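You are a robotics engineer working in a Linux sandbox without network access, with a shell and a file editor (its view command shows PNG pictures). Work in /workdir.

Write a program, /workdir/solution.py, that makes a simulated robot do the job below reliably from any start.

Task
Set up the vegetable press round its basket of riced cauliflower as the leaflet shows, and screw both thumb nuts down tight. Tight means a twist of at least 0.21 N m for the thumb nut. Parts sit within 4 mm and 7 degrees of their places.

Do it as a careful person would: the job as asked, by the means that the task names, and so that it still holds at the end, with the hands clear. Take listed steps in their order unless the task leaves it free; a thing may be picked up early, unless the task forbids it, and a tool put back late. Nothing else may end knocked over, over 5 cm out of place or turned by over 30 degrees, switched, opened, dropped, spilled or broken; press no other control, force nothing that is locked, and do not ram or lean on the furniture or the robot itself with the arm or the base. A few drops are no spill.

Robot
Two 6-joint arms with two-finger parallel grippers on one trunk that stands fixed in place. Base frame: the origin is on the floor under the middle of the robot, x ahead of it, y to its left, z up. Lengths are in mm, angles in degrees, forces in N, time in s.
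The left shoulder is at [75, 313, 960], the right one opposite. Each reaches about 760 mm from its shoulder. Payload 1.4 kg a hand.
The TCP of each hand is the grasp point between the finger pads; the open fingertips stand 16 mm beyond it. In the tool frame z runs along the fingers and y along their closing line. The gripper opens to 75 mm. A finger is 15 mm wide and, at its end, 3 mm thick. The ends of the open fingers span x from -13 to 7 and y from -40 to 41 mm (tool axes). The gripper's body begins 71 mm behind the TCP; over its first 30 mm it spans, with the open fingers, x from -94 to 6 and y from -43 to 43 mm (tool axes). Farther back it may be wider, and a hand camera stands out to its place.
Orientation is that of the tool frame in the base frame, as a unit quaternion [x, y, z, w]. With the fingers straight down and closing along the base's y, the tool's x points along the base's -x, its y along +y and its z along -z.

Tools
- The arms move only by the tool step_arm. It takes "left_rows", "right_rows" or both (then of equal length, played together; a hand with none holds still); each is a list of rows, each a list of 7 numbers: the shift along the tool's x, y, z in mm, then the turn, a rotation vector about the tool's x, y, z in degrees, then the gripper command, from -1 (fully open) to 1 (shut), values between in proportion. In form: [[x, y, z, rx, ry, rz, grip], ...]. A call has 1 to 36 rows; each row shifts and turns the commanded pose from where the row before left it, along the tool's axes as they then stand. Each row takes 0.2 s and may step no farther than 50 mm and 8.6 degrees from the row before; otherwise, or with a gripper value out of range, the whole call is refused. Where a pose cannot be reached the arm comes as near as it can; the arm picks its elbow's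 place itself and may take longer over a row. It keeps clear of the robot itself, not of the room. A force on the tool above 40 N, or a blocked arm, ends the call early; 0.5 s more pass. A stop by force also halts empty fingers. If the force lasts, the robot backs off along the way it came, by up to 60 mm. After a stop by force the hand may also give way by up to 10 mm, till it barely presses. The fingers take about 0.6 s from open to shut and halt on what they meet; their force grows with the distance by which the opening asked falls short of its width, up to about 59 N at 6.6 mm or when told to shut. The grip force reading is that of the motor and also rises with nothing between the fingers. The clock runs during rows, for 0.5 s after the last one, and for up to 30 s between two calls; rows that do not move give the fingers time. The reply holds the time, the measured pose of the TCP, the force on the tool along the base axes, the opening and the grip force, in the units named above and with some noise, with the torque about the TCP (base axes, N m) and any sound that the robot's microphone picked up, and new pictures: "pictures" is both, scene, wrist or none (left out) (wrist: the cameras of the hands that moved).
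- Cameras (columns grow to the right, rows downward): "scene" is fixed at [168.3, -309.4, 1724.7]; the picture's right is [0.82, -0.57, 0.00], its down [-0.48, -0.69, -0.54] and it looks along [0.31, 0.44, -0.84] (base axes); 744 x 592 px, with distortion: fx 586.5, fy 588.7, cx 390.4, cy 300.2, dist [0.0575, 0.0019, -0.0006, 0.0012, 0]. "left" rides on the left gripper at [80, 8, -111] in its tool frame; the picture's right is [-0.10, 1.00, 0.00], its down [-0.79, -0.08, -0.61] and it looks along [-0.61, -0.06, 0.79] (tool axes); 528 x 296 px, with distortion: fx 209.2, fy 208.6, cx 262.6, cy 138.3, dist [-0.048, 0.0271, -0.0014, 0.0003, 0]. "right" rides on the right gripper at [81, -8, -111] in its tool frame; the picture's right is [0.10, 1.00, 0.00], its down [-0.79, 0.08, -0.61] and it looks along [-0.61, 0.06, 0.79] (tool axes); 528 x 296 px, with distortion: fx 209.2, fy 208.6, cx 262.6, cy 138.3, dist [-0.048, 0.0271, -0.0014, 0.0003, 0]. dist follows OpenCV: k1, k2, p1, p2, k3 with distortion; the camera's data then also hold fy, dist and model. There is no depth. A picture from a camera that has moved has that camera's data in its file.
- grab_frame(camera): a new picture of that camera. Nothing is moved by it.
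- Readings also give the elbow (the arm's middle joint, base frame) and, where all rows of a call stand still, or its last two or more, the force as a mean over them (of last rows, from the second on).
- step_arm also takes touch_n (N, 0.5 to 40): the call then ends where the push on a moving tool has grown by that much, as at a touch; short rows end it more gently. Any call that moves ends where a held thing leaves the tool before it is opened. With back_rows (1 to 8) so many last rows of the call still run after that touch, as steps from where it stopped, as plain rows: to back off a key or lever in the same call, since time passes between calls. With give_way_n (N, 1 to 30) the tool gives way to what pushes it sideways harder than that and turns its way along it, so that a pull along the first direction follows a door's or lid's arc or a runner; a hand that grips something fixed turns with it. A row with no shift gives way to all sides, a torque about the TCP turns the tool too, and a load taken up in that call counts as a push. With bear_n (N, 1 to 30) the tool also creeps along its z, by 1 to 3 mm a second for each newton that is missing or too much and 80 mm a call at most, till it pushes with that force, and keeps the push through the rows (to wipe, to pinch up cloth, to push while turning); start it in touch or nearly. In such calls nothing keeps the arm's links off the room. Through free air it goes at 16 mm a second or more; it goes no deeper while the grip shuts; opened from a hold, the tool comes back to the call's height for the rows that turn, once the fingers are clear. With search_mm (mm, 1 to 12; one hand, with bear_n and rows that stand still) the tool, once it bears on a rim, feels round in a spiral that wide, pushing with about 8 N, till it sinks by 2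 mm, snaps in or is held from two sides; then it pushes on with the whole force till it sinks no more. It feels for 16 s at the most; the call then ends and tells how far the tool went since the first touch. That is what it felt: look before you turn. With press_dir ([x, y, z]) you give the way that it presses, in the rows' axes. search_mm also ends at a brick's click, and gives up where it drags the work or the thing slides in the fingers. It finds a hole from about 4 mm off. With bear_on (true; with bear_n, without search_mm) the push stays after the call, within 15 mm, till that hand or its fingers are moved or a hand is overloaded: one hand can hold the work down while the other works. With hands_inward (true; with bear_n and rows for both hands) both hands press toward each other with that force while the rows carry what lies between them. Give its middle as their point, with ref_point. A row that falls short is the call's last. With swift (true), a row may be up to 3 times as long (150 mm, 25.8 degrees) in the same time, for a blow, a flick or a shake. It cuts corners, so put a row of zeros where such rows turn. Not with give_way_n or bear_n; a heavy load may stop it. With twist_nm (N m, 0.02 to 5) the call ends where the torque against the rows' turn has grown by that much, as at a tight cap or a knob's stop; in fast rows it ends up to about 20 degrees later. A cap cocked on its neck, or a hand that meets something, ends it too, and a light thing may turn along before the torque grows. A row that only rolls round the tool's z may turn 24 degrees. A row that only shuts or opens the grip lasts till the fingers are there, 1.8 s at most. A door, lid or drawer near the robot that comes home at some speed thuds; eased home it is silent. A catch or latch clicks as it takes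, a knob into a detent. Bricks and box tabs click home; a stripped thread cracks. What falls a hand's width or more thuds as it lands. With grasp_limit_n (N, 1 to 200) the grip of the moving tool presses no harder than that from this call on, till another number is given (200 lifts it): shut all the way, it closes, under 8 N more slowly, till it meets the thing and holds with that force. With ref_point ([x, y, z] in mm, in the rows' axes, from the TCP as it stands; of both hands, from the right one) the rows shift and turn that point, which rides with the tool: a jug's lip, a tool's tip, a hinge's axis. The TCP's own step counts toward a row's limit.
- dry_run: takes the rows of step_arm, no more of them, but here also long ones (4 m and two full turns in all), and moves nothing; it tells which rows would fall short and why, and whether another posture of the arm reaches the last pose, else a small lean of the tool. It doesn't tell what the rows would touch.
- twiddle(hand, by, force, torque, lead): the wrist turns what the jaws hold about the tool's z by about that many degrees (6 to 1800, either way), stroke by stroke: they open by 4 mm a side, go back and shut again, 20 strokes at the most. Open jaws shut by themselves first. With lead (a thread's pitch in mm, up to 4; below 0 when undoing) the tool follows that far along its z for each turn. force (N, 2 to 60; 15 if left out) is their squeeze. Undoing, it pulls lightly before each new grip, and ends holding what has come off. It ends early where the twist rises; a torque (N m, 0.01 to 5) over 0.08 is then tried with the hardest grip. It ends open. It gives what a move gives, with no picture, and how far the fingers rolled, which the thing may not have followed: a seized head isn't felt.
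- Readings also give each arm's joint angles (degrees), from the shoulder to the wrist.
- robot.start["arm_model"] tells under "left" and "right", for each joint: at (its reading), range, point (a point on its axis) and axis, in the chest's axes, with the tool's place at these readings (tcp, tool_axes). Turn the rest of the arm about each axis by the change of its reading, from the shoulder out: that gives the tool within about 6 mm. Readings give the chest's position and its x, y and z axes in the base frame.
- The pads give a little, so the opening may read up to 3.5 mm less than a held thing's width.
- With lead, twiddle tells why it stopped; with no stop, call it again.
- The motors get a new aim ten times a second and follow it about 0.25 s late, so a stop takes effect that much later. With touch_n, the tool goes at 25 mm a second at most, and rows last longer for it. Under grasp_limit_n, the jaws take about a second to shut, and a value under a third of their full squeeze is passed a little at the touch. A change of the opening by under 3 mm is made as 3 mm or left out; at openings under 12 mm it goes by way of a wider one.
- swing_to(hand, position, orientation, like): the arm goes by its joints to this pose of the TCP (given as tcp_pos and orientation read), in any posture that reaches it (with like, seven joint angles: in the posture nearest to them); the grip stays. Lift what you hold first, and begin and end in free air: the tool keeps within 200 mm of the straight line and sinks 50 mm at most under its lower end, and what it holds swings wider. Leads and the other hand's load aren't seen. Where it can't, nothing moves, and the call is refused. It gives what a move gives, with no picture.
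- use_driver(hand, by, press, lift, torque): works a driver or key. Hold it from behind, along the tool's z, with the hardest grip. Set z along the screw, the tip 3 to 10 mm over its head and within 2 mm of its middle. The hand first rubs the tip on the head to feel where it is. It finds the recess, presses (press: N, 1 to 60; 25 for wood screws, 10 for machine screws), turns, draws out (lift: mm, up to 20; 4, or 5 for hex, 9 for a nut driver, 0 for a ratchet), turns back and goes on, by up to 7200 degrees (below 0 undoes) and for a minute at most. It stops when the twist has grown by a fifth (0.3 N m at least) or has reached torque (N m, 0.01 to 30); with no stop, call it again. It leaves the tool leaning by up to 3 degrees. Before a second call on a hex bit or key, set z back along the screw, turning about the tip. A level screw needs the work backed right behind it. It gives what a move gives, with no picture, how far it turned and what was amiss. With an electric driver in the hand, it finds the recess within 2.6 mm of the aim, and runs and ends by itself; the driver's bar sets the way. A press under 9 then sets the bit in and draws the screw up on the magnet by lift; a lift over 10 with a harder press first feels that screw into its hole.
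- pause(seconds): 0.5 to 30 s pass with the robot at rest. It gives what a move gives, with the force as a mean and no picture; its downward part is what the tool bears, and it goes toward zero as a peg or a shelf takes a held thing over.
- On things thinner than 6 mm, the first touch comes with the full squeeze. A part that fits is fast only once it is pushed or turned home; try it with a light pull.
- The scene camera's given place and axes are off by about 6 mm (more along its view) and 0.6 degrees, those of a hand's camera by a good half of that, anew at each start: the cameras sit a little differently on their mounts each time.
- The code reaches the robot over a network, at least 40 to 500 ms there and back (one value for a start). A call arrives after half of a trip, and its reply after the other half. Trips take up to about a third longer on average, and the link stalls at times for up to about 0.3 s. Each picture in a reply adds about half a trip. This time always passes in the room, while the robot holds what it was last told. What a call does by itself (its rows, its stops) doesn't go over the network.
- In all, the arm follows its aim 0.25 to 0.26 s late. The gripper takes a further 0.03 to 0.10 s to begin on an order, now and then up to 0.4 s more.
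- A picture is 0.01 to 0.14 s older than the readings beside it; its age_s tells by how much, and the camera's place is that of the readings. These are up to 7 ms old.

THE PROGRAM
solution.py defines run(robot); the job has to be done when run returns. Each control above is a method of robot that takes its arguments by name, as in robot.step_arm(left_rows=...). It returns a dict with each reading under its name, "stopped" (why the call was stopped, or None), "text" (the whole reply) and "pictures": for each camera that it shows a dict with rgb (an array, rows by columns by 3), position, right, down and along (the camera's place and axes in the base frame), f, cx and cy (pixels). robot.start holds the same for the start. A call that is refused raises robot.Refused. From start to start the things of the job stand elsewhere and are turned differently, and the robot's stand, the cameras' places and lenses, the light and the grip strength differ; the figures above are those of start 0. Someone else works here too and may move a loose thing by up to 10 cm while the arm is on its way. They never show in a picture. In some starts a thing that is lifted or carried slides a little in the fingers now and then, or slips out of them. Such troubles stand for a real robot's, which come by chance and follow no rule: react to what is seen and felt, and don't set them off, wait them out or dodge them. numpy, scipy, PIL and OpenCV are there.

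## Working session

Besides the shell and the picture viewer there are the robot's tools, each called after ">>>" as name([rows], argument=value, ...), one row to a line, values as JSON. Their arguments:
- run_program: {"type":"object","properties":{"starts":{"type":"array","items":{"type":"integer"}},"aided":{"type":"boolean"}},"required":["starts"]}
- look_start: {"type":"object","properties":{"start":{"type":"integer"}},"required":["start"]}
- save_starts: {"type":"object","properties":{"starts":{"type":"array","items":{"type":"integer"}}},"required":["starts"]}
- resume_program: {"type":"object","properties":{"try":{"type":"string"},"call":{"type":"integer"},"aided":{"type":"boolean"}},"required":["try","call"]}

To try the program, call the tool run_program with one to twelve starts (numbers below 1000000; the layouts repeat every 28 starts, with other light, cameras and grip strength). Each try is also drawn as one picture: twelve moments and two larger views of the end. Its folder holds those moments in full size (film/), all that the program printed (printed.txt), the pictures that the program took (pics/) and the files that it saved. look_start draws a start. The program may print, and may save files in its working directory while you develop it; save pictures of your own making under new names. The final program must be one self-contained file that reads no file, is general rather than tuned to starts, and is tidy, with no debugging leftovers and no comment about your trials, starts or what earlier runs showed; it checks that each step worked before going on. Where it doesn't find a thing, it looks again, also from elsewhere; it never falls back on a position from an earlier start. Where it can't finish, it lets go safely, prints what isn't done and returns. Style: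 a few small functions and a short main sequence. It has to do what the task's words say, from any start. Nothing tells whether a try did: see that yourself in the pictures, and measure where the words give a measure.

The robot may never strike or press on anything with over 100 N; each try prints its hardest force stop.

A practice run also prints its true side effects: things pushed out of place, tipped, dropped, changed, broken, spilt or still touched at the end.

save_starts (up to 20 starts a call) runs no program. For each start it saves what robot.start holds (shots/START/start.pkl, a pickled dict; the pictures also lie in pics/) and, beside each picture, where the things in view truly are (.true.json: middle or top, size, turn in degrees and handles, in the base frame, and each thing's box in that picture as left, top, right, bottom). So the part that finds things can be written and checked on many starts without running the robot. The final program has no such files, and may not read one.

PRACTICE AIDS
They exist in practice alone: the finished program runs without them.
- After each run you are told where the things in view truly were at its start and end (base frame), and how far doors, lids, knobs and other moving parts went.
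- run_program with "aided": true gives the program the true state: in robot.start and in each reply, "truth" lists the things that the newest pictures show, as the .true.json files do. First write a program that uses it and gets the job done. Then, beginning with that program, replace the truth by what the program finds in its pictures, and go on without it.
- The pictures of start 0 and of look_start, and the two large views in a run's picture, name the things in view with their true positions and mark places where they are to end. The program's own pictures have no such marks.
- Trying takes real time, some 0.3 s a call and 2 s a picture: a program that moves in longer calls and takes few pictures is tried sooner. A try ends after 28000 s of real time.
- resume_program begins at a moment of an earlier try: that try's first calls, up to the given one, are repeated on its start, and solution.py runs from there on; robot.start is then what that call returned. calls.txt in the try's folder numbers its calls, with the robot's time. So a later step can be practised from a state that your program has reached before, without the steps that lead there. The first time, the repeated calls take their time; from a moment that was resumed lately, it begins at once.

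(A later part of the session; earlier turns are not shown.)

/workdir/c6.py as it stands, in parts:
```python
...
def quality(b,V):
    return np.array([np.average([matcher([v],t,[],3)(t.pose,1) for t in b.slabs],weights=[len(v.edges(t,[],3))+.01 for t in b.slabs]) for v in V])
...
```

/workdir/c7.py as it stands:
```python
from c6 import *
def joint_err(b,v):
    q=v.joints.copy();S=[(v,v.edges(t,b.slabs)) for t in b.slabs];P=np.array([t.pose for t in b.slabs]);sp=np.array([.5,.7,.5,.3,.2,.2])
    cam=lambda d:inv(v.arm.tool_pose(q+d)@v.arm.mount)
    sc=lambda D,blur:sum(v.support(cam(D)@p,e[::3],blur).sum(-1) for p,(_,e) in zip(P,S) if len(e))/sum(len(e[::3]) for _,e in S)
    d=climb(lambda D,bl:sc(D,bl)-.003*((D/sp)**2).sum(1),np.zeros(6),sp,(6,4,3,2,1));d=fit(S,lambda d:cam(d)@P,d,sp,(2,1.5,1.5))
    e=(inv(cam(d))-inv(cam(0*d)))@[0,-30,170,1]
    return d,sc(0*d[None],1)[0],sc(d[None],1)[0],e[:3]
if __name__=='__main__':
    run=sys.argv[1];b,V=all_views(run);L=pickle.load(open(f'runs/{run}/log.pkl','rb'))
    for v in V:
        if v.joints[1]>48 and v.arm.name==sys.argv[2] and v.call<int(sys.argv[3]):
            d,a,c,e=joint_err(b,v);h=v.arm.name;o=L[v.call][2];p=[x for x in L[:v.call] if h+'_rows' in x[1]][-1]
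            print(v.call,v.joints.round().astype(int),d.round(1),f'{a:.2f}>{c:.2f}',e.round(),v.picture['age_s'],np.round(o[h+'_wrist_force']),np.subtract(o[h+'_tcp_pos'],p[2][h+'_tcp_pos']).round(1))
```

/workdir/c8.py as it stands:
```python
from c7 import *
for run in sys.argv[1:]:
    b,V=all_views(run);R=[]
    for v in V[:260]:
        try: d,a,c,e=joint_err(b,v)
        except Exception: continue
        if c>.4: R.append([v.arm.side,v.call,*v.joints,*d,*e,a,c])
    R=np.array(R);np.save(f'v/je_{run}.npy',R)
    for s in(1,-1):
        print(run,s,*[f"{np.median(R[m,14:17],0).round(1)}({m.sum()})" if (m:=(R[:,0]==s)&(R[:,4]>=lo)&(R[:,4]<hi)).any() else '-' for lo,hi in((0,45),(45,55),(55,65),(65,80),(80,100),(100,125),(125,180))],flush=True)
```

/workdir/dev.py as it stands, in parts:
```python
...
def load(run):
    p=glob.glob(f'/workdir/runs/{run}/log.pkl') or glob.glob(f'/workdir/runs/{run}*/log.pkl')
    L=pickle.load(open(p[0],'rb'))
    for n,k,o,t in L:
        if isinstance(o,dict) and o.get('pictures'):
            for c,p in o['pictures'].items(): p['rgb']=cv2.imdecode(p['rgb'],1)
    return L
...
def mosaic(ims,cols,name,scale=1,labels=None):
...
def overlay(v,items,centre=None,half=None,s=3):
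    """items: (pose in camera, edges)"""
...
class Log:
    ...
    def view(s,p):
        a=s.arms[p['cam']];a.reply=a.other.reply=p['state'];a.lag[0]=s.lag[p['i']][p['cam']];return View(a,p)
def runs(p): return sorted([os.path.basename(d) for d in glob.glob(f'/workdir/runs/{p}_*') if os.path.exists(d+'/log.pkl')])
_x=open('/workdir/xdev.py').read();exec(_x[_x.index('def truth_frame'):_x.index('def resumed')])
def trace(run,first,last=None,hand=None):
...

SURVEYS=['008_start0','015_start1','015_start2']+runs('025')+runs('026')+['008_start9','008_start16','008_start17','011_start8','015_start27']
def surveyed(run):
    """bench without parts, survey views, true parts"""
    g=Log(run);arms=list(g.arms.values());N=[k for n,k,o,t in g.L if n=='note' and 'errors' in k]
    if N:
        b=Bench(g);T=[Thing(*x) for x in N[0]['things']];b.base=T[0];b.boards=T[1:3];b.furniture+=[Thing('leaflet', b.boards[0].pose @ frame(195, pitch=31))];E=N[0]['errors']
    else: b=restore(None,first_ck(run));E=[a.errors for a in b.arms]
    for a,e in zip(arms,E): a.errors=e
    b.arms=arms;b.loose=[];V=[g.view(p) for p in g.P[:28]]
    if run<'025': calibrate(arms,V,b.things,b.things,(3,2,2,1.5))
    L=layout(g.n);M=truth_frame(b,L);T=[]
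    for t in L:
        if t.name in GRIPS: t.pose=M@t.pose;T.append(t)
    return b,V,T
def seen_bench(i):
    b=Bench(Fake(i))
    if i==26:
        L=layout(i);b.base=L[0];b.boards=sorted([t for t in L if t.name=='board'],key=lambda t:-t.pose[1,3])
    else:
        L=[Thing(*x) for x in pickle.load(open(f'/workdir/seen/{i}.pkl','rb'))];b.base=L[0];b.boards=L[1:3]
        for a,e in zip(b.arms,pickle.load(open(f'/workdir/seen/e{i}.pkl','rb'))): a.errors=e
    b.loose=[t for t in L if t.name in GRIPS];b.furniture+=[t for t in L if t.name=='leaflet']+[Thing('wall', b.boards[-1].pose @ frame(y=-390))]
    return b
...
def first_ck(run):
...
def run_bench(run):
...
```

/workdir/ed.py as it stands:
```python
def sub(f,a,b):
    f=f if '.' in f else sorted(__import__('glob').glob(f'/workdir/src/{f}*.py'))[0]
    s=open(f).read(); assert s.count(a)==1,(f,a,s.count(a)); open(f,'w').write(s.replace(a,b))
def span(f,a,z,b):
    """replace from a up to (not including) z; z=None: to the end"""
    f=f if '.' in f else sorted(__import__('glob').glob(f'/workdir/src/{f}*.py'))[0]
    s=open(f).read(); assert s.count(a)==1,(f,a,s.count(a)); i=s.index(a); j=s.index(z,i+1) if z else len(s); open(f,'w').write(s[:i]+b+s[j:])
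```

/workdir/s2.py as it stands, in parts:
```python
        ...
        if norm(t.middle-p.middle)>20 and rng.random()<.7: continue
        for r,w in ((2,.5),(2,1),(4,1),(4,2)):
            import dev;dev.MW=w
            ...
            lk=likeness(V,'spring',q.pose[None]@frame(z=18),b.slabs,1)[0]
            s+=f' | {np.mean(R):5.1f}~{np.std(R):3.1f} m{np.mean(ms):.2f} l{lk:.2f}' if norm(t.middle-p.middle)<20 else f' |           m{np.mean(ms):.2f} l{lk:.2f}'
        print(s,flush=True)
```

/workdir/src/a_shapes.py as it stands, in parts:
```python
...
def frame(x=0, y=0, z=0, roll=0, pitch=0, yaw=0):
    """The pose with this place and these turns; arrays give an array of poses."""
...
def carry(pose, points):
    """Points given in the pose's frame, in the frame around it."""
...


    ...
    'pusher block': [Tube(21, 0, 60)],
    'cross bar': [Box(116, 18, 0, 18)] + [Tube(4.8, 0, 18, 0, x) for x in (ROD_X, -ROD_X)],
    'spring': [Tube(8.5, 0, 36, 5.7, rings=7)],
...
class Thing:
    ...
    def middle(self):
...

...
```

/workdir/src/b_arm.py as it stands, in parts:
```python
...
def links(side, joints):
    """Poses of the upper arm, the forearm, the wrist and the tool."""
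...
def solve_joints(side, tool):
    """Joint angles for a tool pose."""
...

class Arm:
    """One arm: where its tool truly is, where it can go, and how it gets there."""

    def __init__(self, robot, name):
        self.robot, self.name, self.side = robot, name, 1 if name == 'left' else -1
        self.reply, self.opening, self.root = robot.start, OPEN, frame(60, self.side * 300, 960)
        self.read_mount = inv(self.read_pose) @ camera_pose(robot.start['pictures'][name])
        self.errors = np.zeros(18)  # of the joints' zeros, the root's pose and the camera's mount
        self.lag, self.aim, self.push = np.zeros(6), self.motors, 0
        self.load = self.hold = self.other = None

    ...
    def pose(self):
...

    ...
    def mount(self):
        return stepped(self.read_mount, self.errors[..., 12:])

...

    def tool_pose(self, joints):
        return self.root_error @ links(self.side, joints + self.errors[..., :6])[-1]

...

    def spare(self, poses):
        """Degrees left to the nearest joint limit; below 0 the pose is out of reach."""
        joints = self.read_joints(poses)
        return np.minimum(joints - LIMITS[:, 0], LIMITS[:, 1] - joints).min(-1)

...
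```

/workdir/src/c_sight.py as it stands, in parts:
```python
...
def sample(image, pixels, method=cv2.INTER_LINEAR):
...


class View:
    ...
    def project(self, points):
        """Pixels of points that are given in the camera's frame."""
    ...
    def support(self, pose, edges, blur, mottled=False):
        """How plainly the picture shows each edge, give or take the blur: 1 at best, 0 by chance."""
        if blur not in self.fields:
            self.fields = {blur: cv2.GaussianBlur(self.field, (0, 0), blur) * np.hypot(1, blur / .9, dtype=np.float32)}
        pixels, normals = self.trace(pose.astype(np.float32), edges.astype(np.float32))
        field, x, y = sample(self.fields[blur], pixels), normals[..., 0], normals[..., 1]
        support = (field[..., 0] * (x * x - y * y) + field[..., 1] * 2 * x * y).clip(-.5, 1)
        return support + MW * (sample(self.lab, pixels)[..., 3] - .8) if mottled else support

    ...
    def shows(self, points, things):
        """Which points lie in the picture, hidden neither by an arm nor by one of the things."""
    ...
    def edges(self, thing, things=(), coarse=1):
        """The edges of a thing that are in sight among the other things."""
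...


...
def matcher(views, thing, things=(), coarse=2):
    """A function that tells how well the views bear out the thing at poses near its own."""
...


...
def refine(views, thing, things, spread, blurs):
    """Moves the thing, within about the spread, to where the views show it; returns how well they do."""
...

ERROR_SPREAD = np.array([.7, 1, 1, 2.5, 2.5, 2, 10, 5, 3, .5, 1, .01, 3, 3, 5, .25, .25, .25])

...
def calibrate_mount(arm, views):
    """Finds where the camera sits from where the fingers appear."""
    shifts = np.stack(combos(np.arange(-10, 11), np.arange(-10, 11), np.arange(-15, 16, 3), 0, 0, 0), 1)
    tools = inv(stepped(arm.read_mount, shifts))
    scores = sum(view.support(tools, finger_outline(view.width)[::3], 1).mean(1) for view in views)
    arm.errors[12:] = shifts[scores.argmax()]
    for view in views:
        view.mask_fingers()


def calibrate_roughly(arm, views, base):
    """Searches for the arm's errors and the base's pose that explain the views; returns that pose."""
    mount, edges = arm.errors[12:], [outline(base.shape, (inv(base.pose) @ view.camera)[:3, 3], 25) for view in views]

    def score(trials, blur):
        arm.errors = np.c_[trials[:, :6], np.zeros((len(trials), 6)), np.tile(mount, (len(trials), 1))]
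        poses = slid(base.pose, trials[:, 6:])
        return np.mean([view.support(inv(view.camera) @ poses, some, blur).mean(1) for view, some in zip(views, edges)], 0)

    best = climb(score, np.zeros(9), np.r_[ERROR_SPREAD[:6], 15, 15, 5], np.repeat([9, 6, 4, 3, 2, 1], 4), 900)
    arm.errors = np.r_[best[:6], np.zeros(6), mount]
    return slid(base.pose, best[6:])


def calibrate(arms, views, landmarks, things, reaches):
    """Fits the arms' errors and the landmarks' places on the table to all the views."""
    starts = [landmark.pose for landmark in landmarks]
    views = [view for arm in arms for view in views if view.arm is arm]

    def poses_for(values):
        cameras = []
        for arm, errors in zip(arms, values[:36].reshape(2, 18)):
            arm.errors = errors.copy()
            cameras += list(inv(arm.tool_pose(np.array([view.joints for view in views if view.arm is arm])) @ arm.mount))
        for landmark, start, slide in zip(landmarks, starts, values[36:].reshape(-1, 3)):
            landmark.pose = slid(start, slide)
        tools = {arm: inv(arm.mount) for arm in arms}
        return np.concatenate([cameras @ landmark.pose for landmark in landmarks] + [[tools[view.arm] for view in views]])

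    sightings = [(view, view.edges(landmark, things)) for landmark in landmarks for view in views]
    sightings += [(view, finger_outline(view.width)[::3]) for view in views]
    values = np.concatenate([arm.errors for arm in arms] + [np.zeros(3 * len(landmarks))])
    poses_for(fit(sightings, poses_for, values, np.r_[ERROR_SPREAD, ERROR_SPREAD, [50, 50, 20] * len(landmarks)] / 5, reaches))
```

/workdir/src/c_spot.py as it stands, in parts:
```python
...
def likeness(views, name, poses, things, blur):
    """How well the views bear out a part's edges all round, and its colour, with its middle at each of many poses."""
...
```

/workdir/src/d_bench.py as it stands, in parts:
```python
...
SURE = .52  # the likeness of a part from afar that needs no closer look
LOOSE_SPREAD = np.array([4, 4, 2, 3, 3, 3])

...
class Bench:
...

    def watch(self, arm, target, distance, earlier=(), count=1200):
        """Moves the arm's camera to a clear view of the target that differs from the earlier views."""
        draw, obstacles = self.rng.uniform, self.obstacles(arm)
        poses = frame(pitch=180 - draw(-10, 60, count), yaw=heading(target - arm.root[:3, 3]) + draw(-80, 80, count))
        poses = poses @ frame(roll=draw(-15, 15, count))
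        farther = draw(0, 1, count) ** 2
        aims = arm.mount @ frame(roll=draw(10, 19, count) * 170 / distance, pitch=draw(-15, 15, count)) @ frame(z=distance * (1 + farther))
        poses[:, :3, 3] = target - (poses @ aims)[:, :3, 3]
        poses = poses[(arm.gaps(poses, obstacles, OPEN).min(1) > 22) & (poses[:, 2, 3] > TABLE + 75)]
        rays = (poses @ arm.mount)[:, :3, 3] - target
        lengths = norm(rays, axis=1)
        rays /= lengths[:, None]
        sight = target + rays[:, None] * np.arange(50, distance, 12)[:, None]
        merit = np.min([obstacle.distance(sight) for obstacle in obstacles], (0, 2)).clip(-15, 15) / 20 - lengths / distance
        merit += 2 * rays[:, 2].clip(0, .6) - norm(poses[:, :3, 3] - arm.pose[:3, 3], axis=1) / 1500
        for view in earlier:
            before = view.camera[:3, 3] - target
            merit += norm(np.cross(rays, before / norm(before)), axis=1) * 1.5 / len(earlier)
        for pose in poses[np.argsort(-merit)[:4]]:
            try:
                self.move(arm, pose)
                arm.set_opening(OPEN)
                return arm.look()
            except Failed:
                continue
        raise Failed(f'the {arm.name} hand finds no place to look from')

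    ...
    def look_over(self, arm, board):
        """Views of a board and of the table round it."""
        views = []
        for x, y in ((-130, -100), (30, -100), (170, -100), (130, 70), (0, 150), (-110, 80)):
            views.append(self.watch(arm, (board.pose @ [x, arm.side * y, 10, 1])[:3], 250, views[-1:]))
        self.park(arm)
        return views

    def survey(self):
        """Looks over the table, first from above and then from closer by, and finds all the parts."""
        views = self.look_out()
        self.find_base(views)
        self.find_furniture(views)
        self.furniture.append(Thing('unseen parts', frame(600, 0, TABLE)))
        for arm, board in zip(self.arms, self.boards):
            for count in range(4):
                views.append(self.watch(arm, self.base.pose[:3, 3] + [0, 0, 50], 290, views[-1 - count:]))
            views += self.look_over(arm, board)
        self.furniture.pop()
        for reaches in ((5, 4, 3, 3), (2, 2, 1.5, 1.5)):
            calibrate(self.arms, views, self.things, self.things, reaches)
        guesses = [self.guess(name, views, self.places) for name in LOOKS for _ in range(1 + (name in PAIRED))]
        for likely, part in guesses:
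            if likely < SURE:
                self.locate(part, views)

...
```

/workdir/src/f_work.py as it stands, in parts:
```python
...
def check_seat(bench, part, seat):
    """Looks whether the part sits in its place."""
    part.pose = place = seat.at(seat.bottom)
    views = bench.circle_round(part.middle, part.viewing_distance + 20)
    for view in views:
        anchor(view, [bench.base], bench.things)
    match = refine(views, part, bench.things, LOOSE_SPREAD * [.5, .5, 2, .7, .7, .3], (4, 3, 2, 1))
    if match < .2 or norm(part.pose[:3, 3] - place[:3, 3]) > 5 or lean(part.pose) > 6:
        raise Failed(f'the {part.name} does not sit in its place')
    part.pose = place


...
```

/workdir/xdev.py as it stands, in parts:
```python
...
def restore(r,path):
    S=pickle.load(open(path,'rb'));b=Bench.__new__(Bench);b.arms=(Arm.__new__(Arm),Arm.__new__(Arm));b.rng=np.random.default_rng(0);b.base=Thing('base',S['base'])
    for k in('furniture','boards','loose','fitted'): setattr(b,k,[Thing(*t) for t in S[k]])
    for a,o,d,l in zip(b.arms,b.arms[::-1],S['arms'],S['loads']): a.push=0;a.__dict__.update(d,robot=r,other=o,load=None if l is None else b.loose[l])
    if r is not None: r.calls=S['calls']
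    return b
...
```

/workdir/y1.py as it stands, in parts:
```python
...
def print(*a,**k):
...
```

View /workdir/v/a.png

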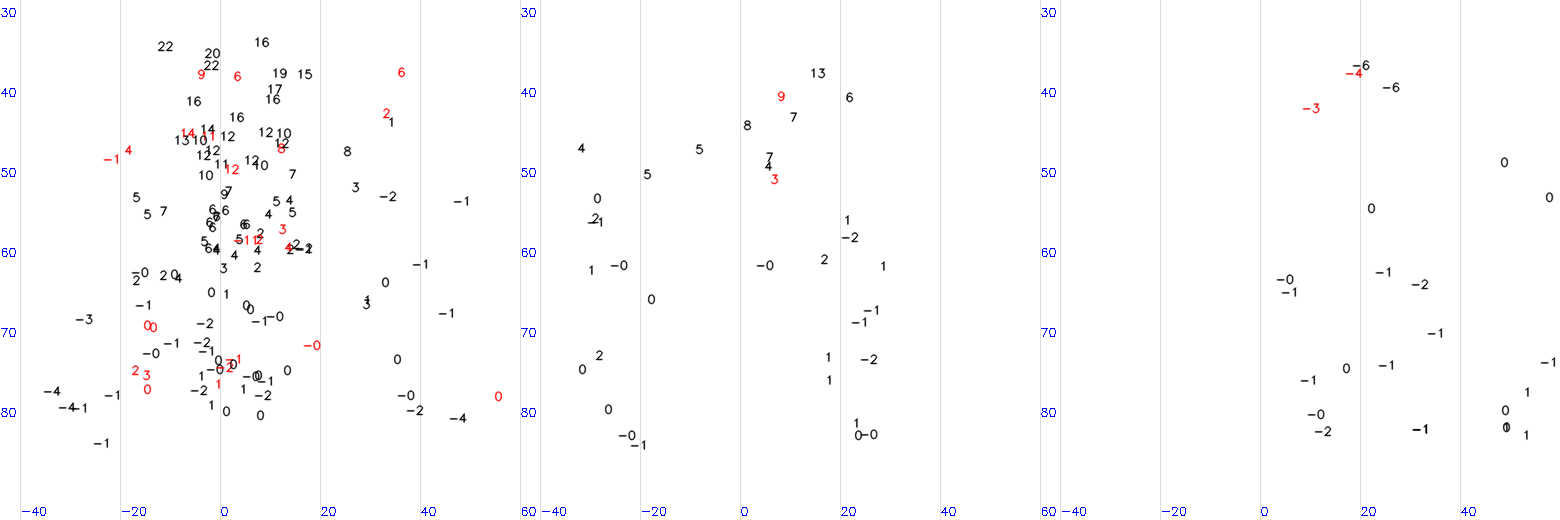

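```bash
cd /workdir
python3 - <<'EOF'
from ed import *
sub('b','''class Arm:
''','''def stretch(joints):
    """How far the arm is stretched straight ahead, up to about 1: the elbow's reading may be further off there."""
    return (np.cos(np.radians(joints[..., 0])) * (151 - joints[..., 2]) - 88).clip(0) / 28


class Arm:
''')
sub('b',"np.zeros(18)  # of the joints' zeros, the root's pose and the camera's mount","np.zeros(19)  # of the joints' zeros, the root's pose, the camera's mount and the stretched elbow")
sub('b',"self.errors[..., 12:])","self.errors[..., 12:18])")
span('b',"    def tool_pose","    def spare",'''    def joint_errors(self, joints):
        return self.errors[..., :6] + (self.errors[..., 18] * stretch(joints))[..., None] * [0, 0, 1, 0, 0, 0]

    def tool_pose(self, joints):
        return self.root_error @ links(self.side, joints + self.joint_errors(joints))[-1]

    def read_joints(self, poses):
        joints = solve_joints(self.side, inv(self.root_error) @ poses)
        return joints - self.joint_errors(joints - self.joint_errors(joints))

''')
sub('c_si',"3, 3, 5, .25, .25, .25])","3, 3, 5, .25, .25, .25, .7])")
sub('c_si',"arm.errors[12:] = shifts","arm.errors[12:18] = shifts")
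sub('c_si',"mount, edges = arm.errors[12:], [outline","known, edges = arm.errors[6:], [outline")
sub('c_si',"np.c_[trials[:, :6], np.zeros((len(trials), 6)), np.tile(mount, (len(trials), 1))]","np.c_[trials[:, :6], np.tile(known, (len(trials), 1))]")
sub('c_si',"np.r_[best[:6], np.zeros(6), mount]","np.r_[best[:6], known]")
sub('c_si',"values[:36].reshape(2, 18)","values[:38].reshape(2, 19)")
sub('c_si',"values[36:]","values[38:]")
sub('c_si','''def calibrate(arms''','''def calibrate_elbow(arm, views, landmarks):
    """Searches for the error of the stretched elbow that explains the views."""
    views, scores = [view for view in views if view.arm is arm and stretch(view.joints)], {}
    for error in np.linspace(-3, 3, 25):
        arm.errors[18] = error
        scores[error] = sum(matcher(views, landmark)(landmark.pose, 1.5) for landmark in landmarks) - error ** 2 / 50
    arm.errors[18] = max(scores, key=scores.get)


def calibrate(arms''')
sub('d',"earlier=(), count=1200):\n        \"\"\"Moves the arm's camera to a clear view of the target that differs from the earlier views.\"\"\"",
 "earlier=(), stretched=False, count=1200):\n        \"\"\"Moves the arm's camera to a clear view of the target that differs from the earlier views.\"\"\"")
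sub('d',"        for view in earlier:\n","        merit += stretch(arm.read_joints(poses)) * (.8 if stretched else -.4)\n        for view in earlier:\n")
sub('d',"250, views[-1:]))","250, views[-1:], stretched=True))")
sub('d','''        for reaches in ((5, 4, 3, 3), (2, 2, 1.5, 1.5)):
            calibrate(self.arms, views, self.things, self.things, reaches)
''','''        calibrate(self.arms, views, self.slabs, self.slabs, (5, 4, 3, 3))
        for arm in self.arms:
            calibrate_elbow(arm, views, self.slabs)
        calibrate(self.arms, views, self.slabs, self.slabs, (3, 2, 2, 1.5, 1.5))
''')
sub('/workdir/xdev.py',"load=None if l is None else b.loose[l])","load=None if l is None else b.loose[l]);a.errors=np.r_[a.errors,0][:19]")
sub('/workdir/dev.py',"for a,e in zip(arms,E): a.errors=e","for a,e in zip(arms,E): a.errors=np.r_[e,0][:19]")
sub('/workdir/dev.py',"'rb'))): a.errors=e","'rb'))): a.errors=np.r_[e,0][:19]")
EOF
cat > c12.py <<'EOF'
from dev import *
import dev;dev.MW=1
for run in (runs('028')+runs('027')+runs('025')+runs('026'))[int(sys.argv[1])::2]:
    b,g=run_bench(run);V=[g.view(p) for p in g.P[:30]];t0=time.time()
    for a in b.arms: calibrate_elbow(a,V,b.slabs)
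    k=[a.errors[18] for a in b.arms];t1=time.time()-t0;calibrate(b.arms,V,b.slabs,b.slabs,(3,2,2,1.5,1.5))
    print(run,np.array(k),np.array([a.errors[18] for a in b.arms]),np.array([max(stretch(v.joints) for v in V if v.arm is a) for a in b.arms]),round(t1,1),flush=True)
    p=first_ck(run);S=pickle.load(open(p,'rb'))
    for d,a in zip(S['arms'],b.arms): d['errors']=a.errors
    S['base']=b.base.pose;S['boards']=[(t.name,t.pose) for t in b.boards];pickle.dump(S,open(p,'wb'))
EOF
python3 c12.py 0 > o0.txt & python3 c12.py 1 > o1.txt; wait; sort o0.txt o1.txt
```

```text
025_start143 [0.   0.75] [0.07 0.27] [0.55 0.19] 0.5
025_start144 [0. 0.] [-0.07 -0.06] [0.75 0.47] 0.7
025_start146 [0. 0.] [-0. -0.] [0. 0.] 0.0
025_start147 [0. 0.] [0.25 0.06] [0.58 0.35] 0.6
025_start150 [0. 0.] [0.02 0.04] [0.04 0.78] 0.2
025_start151 [ 0.   -0.25] [-0.  -0.1] [0.   0.54] 0.2
025_start152 [0.   0.25] [0.   0.11] [0.   0.33] 0.1
025_start153 [0.25 1.25] [0.01 0.74] [0.13 0.89] 0.2
025_start154 [0. 0.] [-0.19 -0.  ] [0.56 0.62] 0.5
025_start155 [0.   0.25] [-0.04  0.33] [0.07 0.25] 0.2
025_start158 [-0.5   0.75] [-0.15  0.12] [0.16 0.06] 0.4
026_start159 [ 0.   -0.25] [0.   0.04] [0.   0.41] 0.2
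026_start160 [0. 0.] [-0.03  0.18] [0.28 0.32] 0.2
026_start161 [0. 0.] [-0.    0.12] [0.   0.32] 0.2
026_start162 [0. 0.] [-0.  0.] [0.   0.35] 0.1
026_start163 [0.25 0.25] [0.25 0.07] [0.94 0.47] 0.7
026_start164 [-0.25  0.  ] [-0.06  0.07] [0.15 0.54] 0.3
026_start165 [2. 0.] [0.13 0.1 ] [0.24 0.88] 0.3
026_start173 [0.5  0.25] [-0.05  0.12] [0.15 0.27] 0.2
027_start1 [0. 0.] [ 0.   -0.03] [0.   0.82] 0.2
027_start2 [-0.25 -0.25] [0.08 0.02] [0.14 0.67] 0.4
027_start4 [ 0.   -0.25] [-0.04 -0.19] [0.34 0.58] 0.7
027_start6 [ 0.  -0.5] [-0.   -0.01] [0.   0.06] 0.1
028_start15 [0.25 0.  ] [0.22 0.  ] [0.13 0.  ] 0.2
028_start18 [1. 0.] [ 0.35 -0.01] [0.47 0.53] 0.4
028_start24 [0. 0.] [0.19 0.12] [0.6  0.41] 0.3
028_start25 [ 2.   -0.25] [ 0.15 -0.1 ] [0.76 0.56] 0.3
```

```bash
cd /workdir && cat > c13.py <<'EOF'
from dev import *
import dev;dev.MW=1
ims=[]
for run in ('028_start25','026_start165'):
    b,g=run_bench(run);V=[g.view(p) for p in g.P[:30]];a=b.arms[0];W=[v for v in V if v.arm is a and stretch(v.joints)]
    print([(round(stretch(v.joints),2),[len(v.edges(t)) for t in b.slabs]) for v in W])
    for k in np.arange(0,3,.25):
        a.errors[18]=k;print(k,np.array([matcher(W,t)(t.pose,1.5) for t in b.slabs]))
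    v=max(W,key=lambda v:stretch(v.joints))
    for k in (0,2):
        a.errors[18]=k;C=inv(v.camera);ims.append(overlay(v,[(C@q.pose,v.edges(q)) for q in b.slabs],s=2))
    for r in (3,2,2,1.5): calibrate(b.arms,V,b.slabs,b.slabs,(r,));print(a.errors[18])
mosaic(ims,2,'a',.8)
EOF
python3 c13.py
```

```text
[(np.float64(0.05), [496, 0, 58]), (np.float64(0.76), [9, 120, 0])]
0.0 [0.61 0.42 0.63]
0.25 [0.61 0.4  0.63]
0.5 [0.61 0.37 0.63]
0.75 [0.61 0.37 0.63]
1.0 [0.61 0.38 0.63]
1.25 [0.61 0.39 0.63]
1.5 [0.61 0.43 0.63]
1.75 [0.61 0.5  0.63]
2.0 [0.62 0.52 0.63]
2.25 [0.62 0.51 0.63]
2.5 [0.62 0.43 0.63]
2.75 [0.61 0.37 0.63]
1.6606215391178036
0.4483988539296142
0.22950509218686363
0.1574416901317738
[(np.float64(0.24), [499, 0, 85]), (np.float64(0.08), [0, 98, 0])]
0.0 [0.41 0.38 0.48]
0.25 [0.43 0.39 0.51]
0.5 [0.44 0.4  0.54]
0.75 [0.46 0.41 0.58]
1.0 [0.48 0.42 0.6 ]
1.25 [0.49 0.43 0.62]
1.5 [0.51 0.43 0.63]
1.75 [0.52 0.43 0.66]
2.0 [0.54 0.43 0.67]
2.25 [0.55 0.43 0.66]
2.5 [0.56 0.43 0.65]
2.75 [0.57 0.43 0.64]
1.4696880146399676
0.7522364924997427
0.5098488416642508
0.19503004025119502
```

View /workdir/v/a.png

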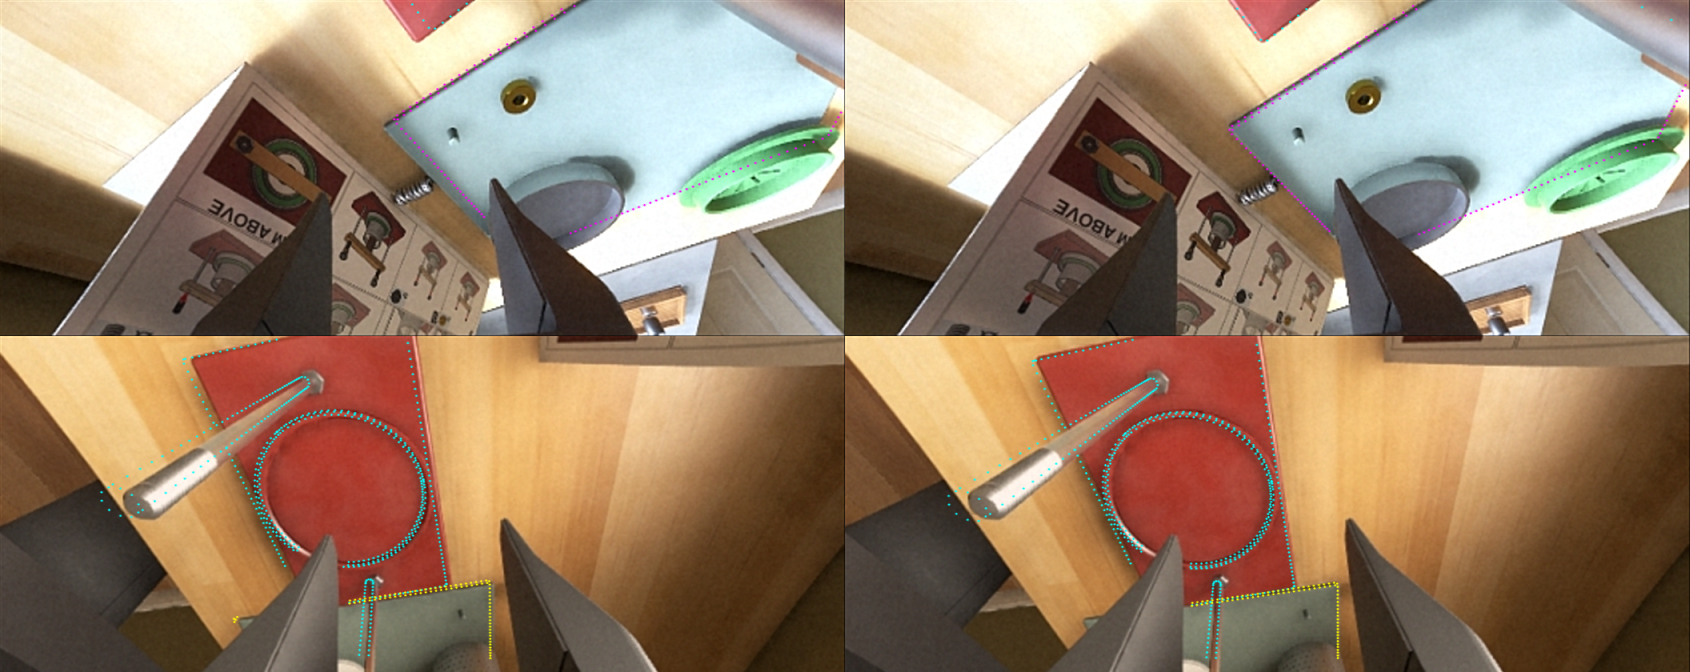

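```bash
cd /workdir && python3 - <<'EOF'
from ed import *
sub('c_si',"10, 5, 3, .5, 1, .01, 3, 3, 5, .25, .25, .25, .7])","10, 6, 5, .5, 1.5, .01, 3, 3, 5, .25, .25, .25, 4])")
sub('/workdir/c12.py',"round(t1,1)","np.array([a.errors[3] for a in b.arms]),np.sort(quality(b,V))[:3],quality(b,V).mean().round(2)")
sub('/workdir/c12.py',"from dev import *","from c6 import *")
EOF
python3 c12.py 0 > o0.txt & python3 c12.py 1 > o1.txt; wait; sort o0.txt o1.txt | sed 's/  */ /g;s/\[ /[/g'
```

```text
025_start143 [0.25 1. ] [0.1 1.21] [0.55 0.19] [-2.11 1.07] [0.45 0.53 0.53] 0.59
025_start144 [0. -0.25] [-0.08 -0.08] [0.75 0.47] [1.67 -0.62] [0.42 0.5 0.54] 0.58
025_start146 [0. 0.] [-0. -0.] [0. 0.] [0.14 -4.19] [0.32 0.45 0.49] 0.58
025_start147 [0.25 0. ] [0.31 0.17] [0.58 0.35] [-2.55 0.6 ] [0.38 0.5 0.51] 0.58
025_start150 [0.25 0. ] [0.44 0.05] [0.04 0.78] [-2.14 0.75] [0.35 0.46 0.46] 0.54
025_start151 [0. -0.25] [0. -0.13] [0. 0.54] [-2.49 -0.46] [0.42 0.46 0.49] 0.56
025_start152 [0. 0.25] [0. 0.2] [0. 0.33] [2.51 -1.21] [0.36 0.48 0.49] 0.57
025_start153 [0.25 1.25] [0.04 1.16] [0.13 0.89] [-1.16 3.86] [0.47 0.51 0.51] 0.58
025_start154 [0. 0.] [-0.24 0.05] [0.56 0.62] [0.53 2.64] [0.47 0.49 0.53] 0.58
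025_start155 [0. 0.25] [-0.46 1.39] [0.07 0.25] [3.55 0.7 ] [0.34 0.45 0.45] 0.55
025_start158 [-0.5 0.75] [-0.57 1.56] [0.16 0.06] [3.42 -0.44] [0.33 0.47 0.48] 0.55
026_start159 [0. -0.25] [0. 0.09] [0. 0.41] [0.2 1.76] [0.3 0.38 0.49] 0.55
026_start160 [0. 0.] [-0.09 0.3 ] [0.28 0.32] [-2.45 -2.56] [0.48 0.52 0.55] 0.6
026_start161 [0. 0.] [0. 0.2] [0. 0.32] [2.35 -1.5 ] [0.43 0.44 0.47] 0.55
026_start162 [0. 0.] [0. 0.01] [0. 0.35] [-1.65 -1.28] [0.24 0.49 0.49] 0.55
026_start163 [0.25 0.25] [0.31 0.13] [0.94 0.47] [2.62 2.81] [0.24 0.36 0.4 ] 0.53
026_start164 [-0.25 0. ] [-1.09 0.09] [0.15 0.54] [-1.26 0.59] [0.26 0.28 0.32] 0.52
026_start165 [2. 0.] [2.89 0.14] [0.24 0.88] [4.89 1.48] [0.39 0.41 0.41] 0.52
026_start173 [0.5 0.25] [-0.24 0.2 ] [0.15 0.27] [2.28 -1.01] [0.37 0.43 0.5 ] 0.56
027_start1 [0. 0.] [0. -0.06] [0. 0.82] [1.85 1.56] [0.29 0.48 0.49] 0.56
027_start2 [-0.25 -0.25] [0.25 0.03] [0.14 0.67] [-2.48 -1.78] [0.33 0.41 0.41] 0.55
027_start4 [0. -0.25] [-0.03 -0.25] [0.34 0.58] [1.53 -0.91] [0.36 0.44 0.5 ] 0.57
027_start6 [0. -0.5] [0. -0.23] [0. 0.06] [-0.15 -3.85] [0.26 0.35 0.49] 0.57
028_start15 [0.25 0. ] [2.13 -0. ] [0.13 0. ] [3.52 1.17] [0.34 0.53 0.53] 0.58
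028_start18 [1. 0.] [0.93 -0.02] [0.47 0.53] [3.49 -0.55] [0.3 0.46 0.48] 0.55
028_start24 [0.25 0. ] [0.22 0.29] [0.6 0.41] [-1.32 1.11] [0.29 0.39 0.4 ] 0.54
028_start25 [2. -0.25] [2.14 -0.18] [0.76 0.56] [4.68 1.67] [0.26 0.28 0.29] 0.48
```

```bash
cd /workdir && (python3 c8.py 028_start25 | sed 's/  */ /g' & python3 c8.py 028_start18 026_start165 028_start15| sed 's/  */ /g'; wait); python3 - <<'EOF'
import numpy as np,glob
for f in sorted(glob.glob('/workdir/v/je_*.npy')):
    R=np.load(f);print(f[14:],*[np.percentile(np.linalg.norm(R[R[:,0]==s,14:17],axis=1),[50,80,95]).round(1) for s in(1,-1)])
EOF
```

```text
028_start25 1 [-0.6 1.8 0.1](10) [-0.8 1.1 -0. ](17) [-0.7 -0.1 -1.3](24) [ 0.2 -0.6 -1. ](17) [ 0.6 -0.4 -0.8](19) [ 0.5 -0.3 -0.9](34) [-0.1 -0.6 -1.3](12)
028_start25 -1 [ 0. -0.2 -0.2](4) [ 0.4 -0.6 -0. ](5) [0.6 0.3 0.3](10) [ 0.6 -1.2 0.5](10) [ 0.3 -0.6 0.1](16) [ 0.7 -0.3 -0.2](22) [ 0.3 -0.8 -0.3](28)
028_start18 1 [-1.5 0.4 0.3](5) [-0.4 -0.3 -0.9](7) [-0.3 -0. 0.1](9) [-0.3 -0.2 -0.7](7) [-0. 0.3 -0.4](15) [-0.5 0.2 -0.3](51) [-1.4 -0.4 -0.4](29)
028_start18 -1 [ 0.2 -0.3 0.2](7) [ 0. -0.7 -0.2](8) [ 0.3 -0.2 0.3](9) [ 0.5 -1.7 0.2](2) [-0.5 -0.7 0.2](8) [ 0.2 -0. -0.1](16) [-0.1 -0.9 0.2](4)
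026_start165 1 [-1. 0.2 3.1](1) - [-0.1 -0.2 0.1](4) [ 0.9 -0.3 -0.7](1) [ 0.2 -0.1 -0.3](3) [ 0.6 0.2 -0.3](5) -
026_start165 -1 [ 0.1 -0.4 -0.8](1) [ 0. -0.1 0. ](1) [ 0.1 0.1 -0.3](2) [ 0.1 0.8 -0.1](2) [ 0. -0.2 0.2](2) [-0.1 0.2 0.4](4) [-1.1 -1. 0. ](2)
028_start15 1 [ 0.8 -0.2 0.8](2) - [-0.4 -0.2 -0. ](4) [-0.6 0.6 0. ](5) [-0.6 -0.1 -0.2](19) [-0.7 0. -0.1](46) [-1.3 0.5 -0. ](11)
028_start15 -1 [-0.3 -0.2 0.3](6) [ 0.9 -0.6 0.9](3) [ 0.5 -1.1 0.8](6) [ 0.3 -0.8 0.7](10) [-0.4 -0.9 0.3](7) [-0.4 -0.7 0.3](13) [-0.5 -0.5 -0.4](3)
026_start165.npy [0.8 1.7 3. ] [0.7 2.  2.6]
027_start2.npy [0.9 1.4 2. ] [0.8 1.2 1.6]
027_start4.npy [1.5 3.5 6.5] [1.1 2.7 8.6]
028_start15.npy [1.4 1.9 2.7] [1.5 1.8 2.7]
028_start18.npy [1.5 2.2 3.2] [1.1 2.1 2.5]
028_start25.npy [1.9 2.9 4.1] [1.3 2.  2.8]
```

```bash
cd /workdir && sed -i 's/((2,.5),(2,1),(4,1),(4,2))/((2,0),(2,.6),(4,.6),(4,1))/;s/for run in runs(.027.)+runs(.028.):/for run in ["028_start25"]:/' s2.py && sed -i 's/q=Thing(.spring.,p.pose@frame(z=dz))/q=Thing("spring",(frame(*(t.middle-p.middle))@p.pose if norm(t.middle-p.middle)<25 else p.pose)@frame(z=dz))/;s/>20 and/>25 and/;s/<20 else/<25 else/' s2.py && python3 s2.py
```

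```text
25    92 e   1 lean   0 |  -0.7~0.2 m0.43 l0.64 |  -0.7~0.2 m0.43 l0.64 |  -0.6~0.2 m0.39 l0.60 |  -0.6~0.2 m0.39 l0.60
25    99 e   4 lean  90 |  -0.1~4.8 m0.19 l0.43 |   0.9~3.9 m0.21 l0.42 |   0.9~4.3 m0.24 l0.40 |   2.5~3.1 m0.29 l0.40
25   105 e   3 lean  90 |   0.7~4.2 m0.22 l0.44 |   2.2~0.9 m0.28 l0.48 |   1.0~2.8 m0.29 l0.41 |   2.0~1.1 m0.34 l0.41
25   480 e   1 lean   0 |   0.8~2.4 m0.35 l0.47 |   0.4~1.6 m0.31 l0.45 |   0.8~1.6 m0.28 l0.49 |   1.0~1.5 m0.24 l0.49
25   546 e   5 lean  90 |   0.3~4.0 m0.24 l0.45 |   0.7~3.2 m0.28 l0.45 |   0.3~2.9 m0.29 l0.40 |   0.8~2.0 m0.32 l0.40
25   558 e   5 lean  90 |   0.2~2.3 m0.16 l0.33 |   0.2~2.0 m0.19 l0.33 |   0.2~2.0 m0.21 l0.33 |   0.2~1.9 m0.25 l0.33
25   568 e   8 lean  90 |  -0.3~2.0 m0.19 l0.41 |  -0.5~1.9 m0.22 l0.38 |  -0.5~2.0 m0.23 l0.34 |  -0.6~1.8 m0.27 l0.36
25   651 e   6 lean  90 |   1.0~3.8 m0.20 l0.33 |   2.5~1.5 m0.24 l0.33 |   1.2~4.0 m0.24 l0.32 |   2.2~0.5 m0.29 l0.29
25   657 e 137 lean  90 |           m0.13 l0.11 |           m-0.03 l0.09 |           m-0.04 l0.08 |           m-0.16 l0.08
25   663 e 105 lean  90 |           m0.19 l0.16 |           m0.07 l0.13 |           m0.06 l0.12 |           m-0.02 l0.15
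25   680 e 395 lean   0 |           m0.17 l0.08 |           m-0.11 l0.06 |           m-0.10 l0.07 |           m-0.29 l0.06
25   719 e   3 lean  90 |  -0.0~3.3 m0.16 l0.41 |   1.0~1.9 m0.21 l0.41 |   0.9~1.7 m0.23 l0.39 |   1.1~1.3 m0.27 l0.39
25   725 e 109 lean  90 |           m0.16 l0.08 |           m-0.01 l0.08 |           m-0.03 l0.12 |           m-0.14 l0.11
25   731 e 356 lean  90 |           m0.26 l0.10 |           m-0.08 l0.12 |           m-0.11 l0.07 |           m-0.35 l0.06
25   770 e 115 lean  90 |           m0.22 l0.19 |           m-0.02 l0.20 |           m-0.02 l0.19 |           m-0.17 l0.19
25   783 e 135 lean   0 |           m0.29 l0.22 |           m0.05 l0.19 |           m0.02 l0.16 |           m-0.16 l0.15
25   806 e 300 lean  90 |           m0.29 l0.15 |           m0.08 l0.22 |           m0.03 l0.11 |           m-0.11 l0.11
25   822 e  12 lean  90 |   0.9~2.9 m0.24 l0.38 |   2.0~1.8 m0.29 l0.38 |   1.5~3.3 m0.29 l0.32 |   1.5~3.3 m0.34 l0.32
25   854 e   9 lean  90 |   0.5~4.4 m0.16 l0.30 |   1.5~3.4 m0.20 l0.30 |   1.1~3.5 m0.20 l0.29 |   1.9~2.0 m0.19 l0.30
25   860 e   2 lean  90 |   0.1~2.5 m0.21 l0.37 |   0.6~1.9 m0.24 l0.38 |   0.9~2.3 m0.25 l0.36 |   0.9~2.1 m0.27 l0.36
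25   866 e  10 lean  90 |  -0.5~3.0 m0.31 l0.44 |  -0.4~3.1 m0.34 l0.42 |  -0.4~3.1 m0.37 l0.43 |  -0.3~3.1 m0.41 l0.43
25   926 e   2 lean  90 |   0.4~3.7 m0.18 l0.37 |   0.7~0.8 m0.25 l0.35 |   0.7~0.9 m0.26 l0.47 |   1.0~1.0 m0.30 l0.47
25   932 e  13 lean  90 |   0.5~4.5 m0.20 l0.42 |   2.2~3.7 m0.25 l0.43 |   2.1~2.5 m0.25 l0.43 |   3.4~2.9 m0.30 l0.41
25  1016 e 148 lean  90 |           m0.06 l0.09 |           m-0.12 l0.08 |           m-0.12 l0.07 |           m-0.23 l0.02
25  1022 e 133 lean  90 |           m0.32 l0.22 |           m0.10 l0.20 |           m0.09 l0.28 |           m-0.05 l0.27
25  1078 e   9 lean  90 |   0.0~2.9 m0.19 l0.44 |   0.7~2.5 m0.25 l0.44 |   0.8~2.5 m0.26 l0.42 |   0.5~2.1 m0.29 l0.36
25  1090 e  17 lean  90 |   0.2~2.7 m0.26 l0.37 |   0.2~2.7 m0.30 l0.38 |   0.1~2.3 m0.31 l0.39 |   0.4~2.8 m0.34 l0.37
25  1129 e 378 lean  90 |           m0.28 l0.14 |           m-0.04 l0.14 |           m-0.06 l0.14 |           m-0.27 l0.14
25  1164 e 219 lean   0 |           m0.29 l0.19 |           m0.05 l0.19 |           m0.03 l0.21 |           m-0.13 l0.22
25  1171 e 155 lean   0 |           m0.27 l0.19 |           m0.08 l0.18 |           m0.05 l0.20 |           m-0.08 l0.20
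25  1203 e   2 lean  90 |   0.7~3.1 m0.18 l0.36 |   0.7~3.2 m0.22 l0.37 |   0.2~3.2 m0.23 l0.31 |   1.5~2.5 m0.28 l0.36
25  1209 e   1 lean  90 |   1.0~2.9 m0.19 l0.33 |   1.6~2.2 m0.26 l0.37 |   1.6~2.2 m0.26 l0.35 |   1.7~2.2 m0.31 l0.35
25  1259 e  12 lean  90 |  -2.7~1.6 m0.22 l0.26 |  -2.8~1.6 m0.27 l0.27 |  -4.4~1.0 m0.26 l0.32 |  -3.7~1.2 m0.30 l0.32
25  1313 e  12 lean  90 |   0.1~3.6 m0.20 l0.41 |   1.1~3.2 m0.25 l0.44 |   1.0~3.6 m0.25 l0.36 |   1.5~3.3 m0.29 l0.36
25  1319 e   4 lean  90 |   0.0~3.9 m0.19 l0.38 |   0.8~2.4 m0.21 l0.40 |   0.2~2.7 m0.24 l0.43 |  -0.1~2.2 m0.28 l0.43
25  1325 e   5 lean  90 |  -0.4~3.5 m0.16 l0.35 |   0.3~3.2 m0.18 l0.35 |   0.3~3.2 m0.21 l0.35 |   0.2~3.1 m0.22 l0.35
25  1357 e 384 lean  90 |           m0.27 l0.03 |           m0.03 l0.03 |           m-0.02 l0.21 |           m-0.18 l0.21
```

```bash
cd /workdir && python3 - <<'EOF'
from ed import *
sub('d',"np.array([4, 4, 2, 3, 3, 3])","np.array([4, 4, 4, 3, 3, 3])")
sub('f',"LOOSE_SPREAD * [.5, .5, 2, .7, .7, .3]","LOOSE_SPREAD * [.5, .5, 1, .7, .7, .3]")
sub('c_si',"[..., 3] - .8)","[..., 3] - .7)")
EOF
python3 s2.py | grep '~'
```

```text
25    92 e   1 lean   0 |  -0.7~0.0 m0.43 l0.65 |  -0.7~0.0 m0.49 l0.65 |  -0.7~0.0 m0.45 l0.61 |  -0.7~0.0 m0.49 l0.61
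25    99 e   4 lean  90 |   1.8~4.0 m0.19 l0.42 |   4.4~0.3 m0.31 l0.42 |   4.4~0.1 m0.32 l0.40 |   4.5~0.0 m0.41 l0.40
25   105 e   3 lean  90 |   2.7~0.4 m0.24 l0.48 |   2.9~0.1 m0.35 l0.49 |   2.8~0.0 m0.37 l0.42 |   2.8~0.0 m0.45 l0.42
25   480 e   1 lean   0 |   0.2~0.1 m0.37 l0.45 |   0.2~0.1 m0.39 l0.50 |   1.1~0.8 m0.34 l0.50 |   1.3~0.7 m0.34 l0.50
25   546 e   5 lean  90 |   2.4~0.0 m0.25 l0.46 |   2.4~0.0 m0.36 l0.46 |   1.7~0.0 m0.36 l0.41 |   1.7~0.0 m0.44 l0.41
25   558 e   5 lean  90 |   0.3~2.0 m0.17 l0.32 |   1.1~0.0 m0.26 l0.39 |   1.2~0.1 m0.28 l0.40 |   1.1~0.2 m0.35 l0.43
25   568 e   8 lean  90 |  -0.4~1.3 m0.20 l0.40 |  -0.7~0.7 m0.29 l0.43 |  -1.0~1.2 m0.29 l0.38 |  -0.6~1.0 m0.37 l0.38
25   651 e   6 lean  90 |   1.7~2.6 m0.19 l0.33 |   2.0~0.1 m0.31 l0.29 |   2.3~0.1 m0.31 l0.29 |   2.3~0.0 m0.39 l0.30
25   719 e   3 lean  90 |   1.3~0.2 m0.18 l0.42 |   1.4~0.0 m0.28 l0.42 |   1.3~0.1 m0.30 l0.34 |   1.3~0.0 m0.37 l0.35
25   822 e  12 lean  90 |   2.6~0.2 m0.24 l0.40 |   2.7~0.5 m0.36 l0.44 |   4.1~0.3 m0.36 l0.46 |   3.3~0.9 m0.44 l0.44
25   854 e   9 lean  90 |   3.5~0.1 m0.17 l0.31 |   3.5~0.1 m0.28 l0.31 |   3.5~0.0 m0.29 l0.30 |   3.4~0.1 m0.36 l0.30
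25   860 e   2 lean  90 |   1.5~0.4 m0.23 l0.36 |   1.4~0.3 m0.32 l0.35 |   1.7~0.4 m0.33 l0.37 |   2.3~0.9 m0.39 l0.37
25   866 e  10 lean  90 |   0.7~2.8 m0.32 l0.44 |   0.4~2.7 m0.43 l0.44 |   0.7~3.1 m0.44 l0.43 |   0.9~2.7 m0.52 l0.43
25   926 e   2 lean  90 |   0.5~0.0 m0.20 l0.40 |   0.5~0.0 m0.31 l0.40 |   0.6~0.3 m0.32 l0.46 |   0.8~0.6 m0.40 l0.46
25   932 e  13 lean  90 |   4.6~2.5 m0.21 l0.44 |   7.0~1.5 m0.33 l0.44 |   5.7~1.5 m0.33 l0.43 |   6.3~1.7 m0.42 l0.43
25  1078 e   9 lean  90 |   1.9~0.1 m0.21 l0.45 |   1.9~0.1 m0.32 l0.44 |   1.6~0.1 m0.32 l0.41 |   1.4~0.0 m0.40 l0.39
25  1090 e  17 lean  90 |   0.9~1.0 m0.28 l0.39 |   0.9~2.0 m0.37 l0.38 |  -0.4~1.2 m0.37 l0.39 |  -0.3~1.3 m0.43 l0.38
25  1203 e   2 lean  90 |   1.9~2.6 m0.18 l0.36 |   3.1~0.3 m0.29 l0.46 |   2.4~0.6 m0.31 l0.41 |   2.8~0.4 m0.38 l0.41
25  1209 e   1 lean  90 |   0.8~0.1 m0.21 l0.39 |   1.0~0.4 m0.33 l0.44 |   1.3~0.1 m0.35 l0.41 |   1.3~0.1 m0.42 l0.42
25  1259 e  12 lean  90 |  -2.2~1.4 m0.22 l0.28 |  -2.3~1.5 m0.33 l0.28 |  -2.2~1.4 m0.33 l0.32 |  -3.0~1.2 m0.40 l0.32
25  1313 e  12 lean  90 |   0.4~2.6 m0.21 l0.44 |   2.0~2.2 m0.31 l0.45 |   3.5~1.7 m0.31 l0.42 |   4.4~1.0 m0.40 l0.38
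25  1319 e   4 lean  90 |  -0.4~0.1 m0.19 l0.38 |  -0.5~0.1 m0.27 l0.39 |  -0.0~0.2 m0.31 l0.41 |  -0.3~0.2 m0.38 l0.41
25  1325 e   5 lean  90 |  -1.0~3.8 m0.17 l0.34 |   2.2~2.8 m0.24 l0.34 |  -0.1~0.0 m0.28 l0.37 |  -0.1~0.1 m0.34 l0.37
```

```bash
cd /workdir && python3 - <<'EOF'
from ed import *
sub('c_si',"support + MW * (sample(self.lab, pixels)[..., 3] - .7) if","support + .7 * sample(self.lab, pixels)[..., 3] - .5 if")
sub('a',"rings=7","rings=4")
sub('/workdir/dev.py',"'011_start8','015_start27']","'011_start8','015_start27']+runs('027')+runs('028')")
sub('/workdir/dev.py',"g.P[:28]]","g.P[:28 if run<'027' else 30]]")
EOF
cat > s4.py <<'EOF'
from dev import *
b,V,T=surveyed('028_start18');u=[t for t in T if t.name=='cross bar'][0];b.loose=[t for t in T if t is not u];TH=b.things+b.furniture[:2];print(u.raw)
print(refine(V,u,TH,np.array([4,4,3,3,3,2]),[4,3,2,1]),likeness(V,u.name,u.pose[None]@frame(z=9),TH,1))
ims=[]
for v in V:
    if v.shows(u.middle[None],TH)[0]:
        px=v.project(carry(inv(v.camera),u.middle[None]))[0];ims.append(overlay(v,[(inv(v.camera)@u.pose,v.edges(u,TH,2))],px,100,1.3))
mosaic(ims,6,'a')
EOF
python3 s4.py
```

```text
{'name': 'cross bar', 'centre': [596.0, -321.0, 749.0], 'size': [232.0, 36.0, 18.0], 'yaw': 30.0, 'tilt': 0, 'foot_top_z': [740.0, 758.0], 'box': [129, 130, 207, 199]}
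0.3179645043314869 [0.26]
```

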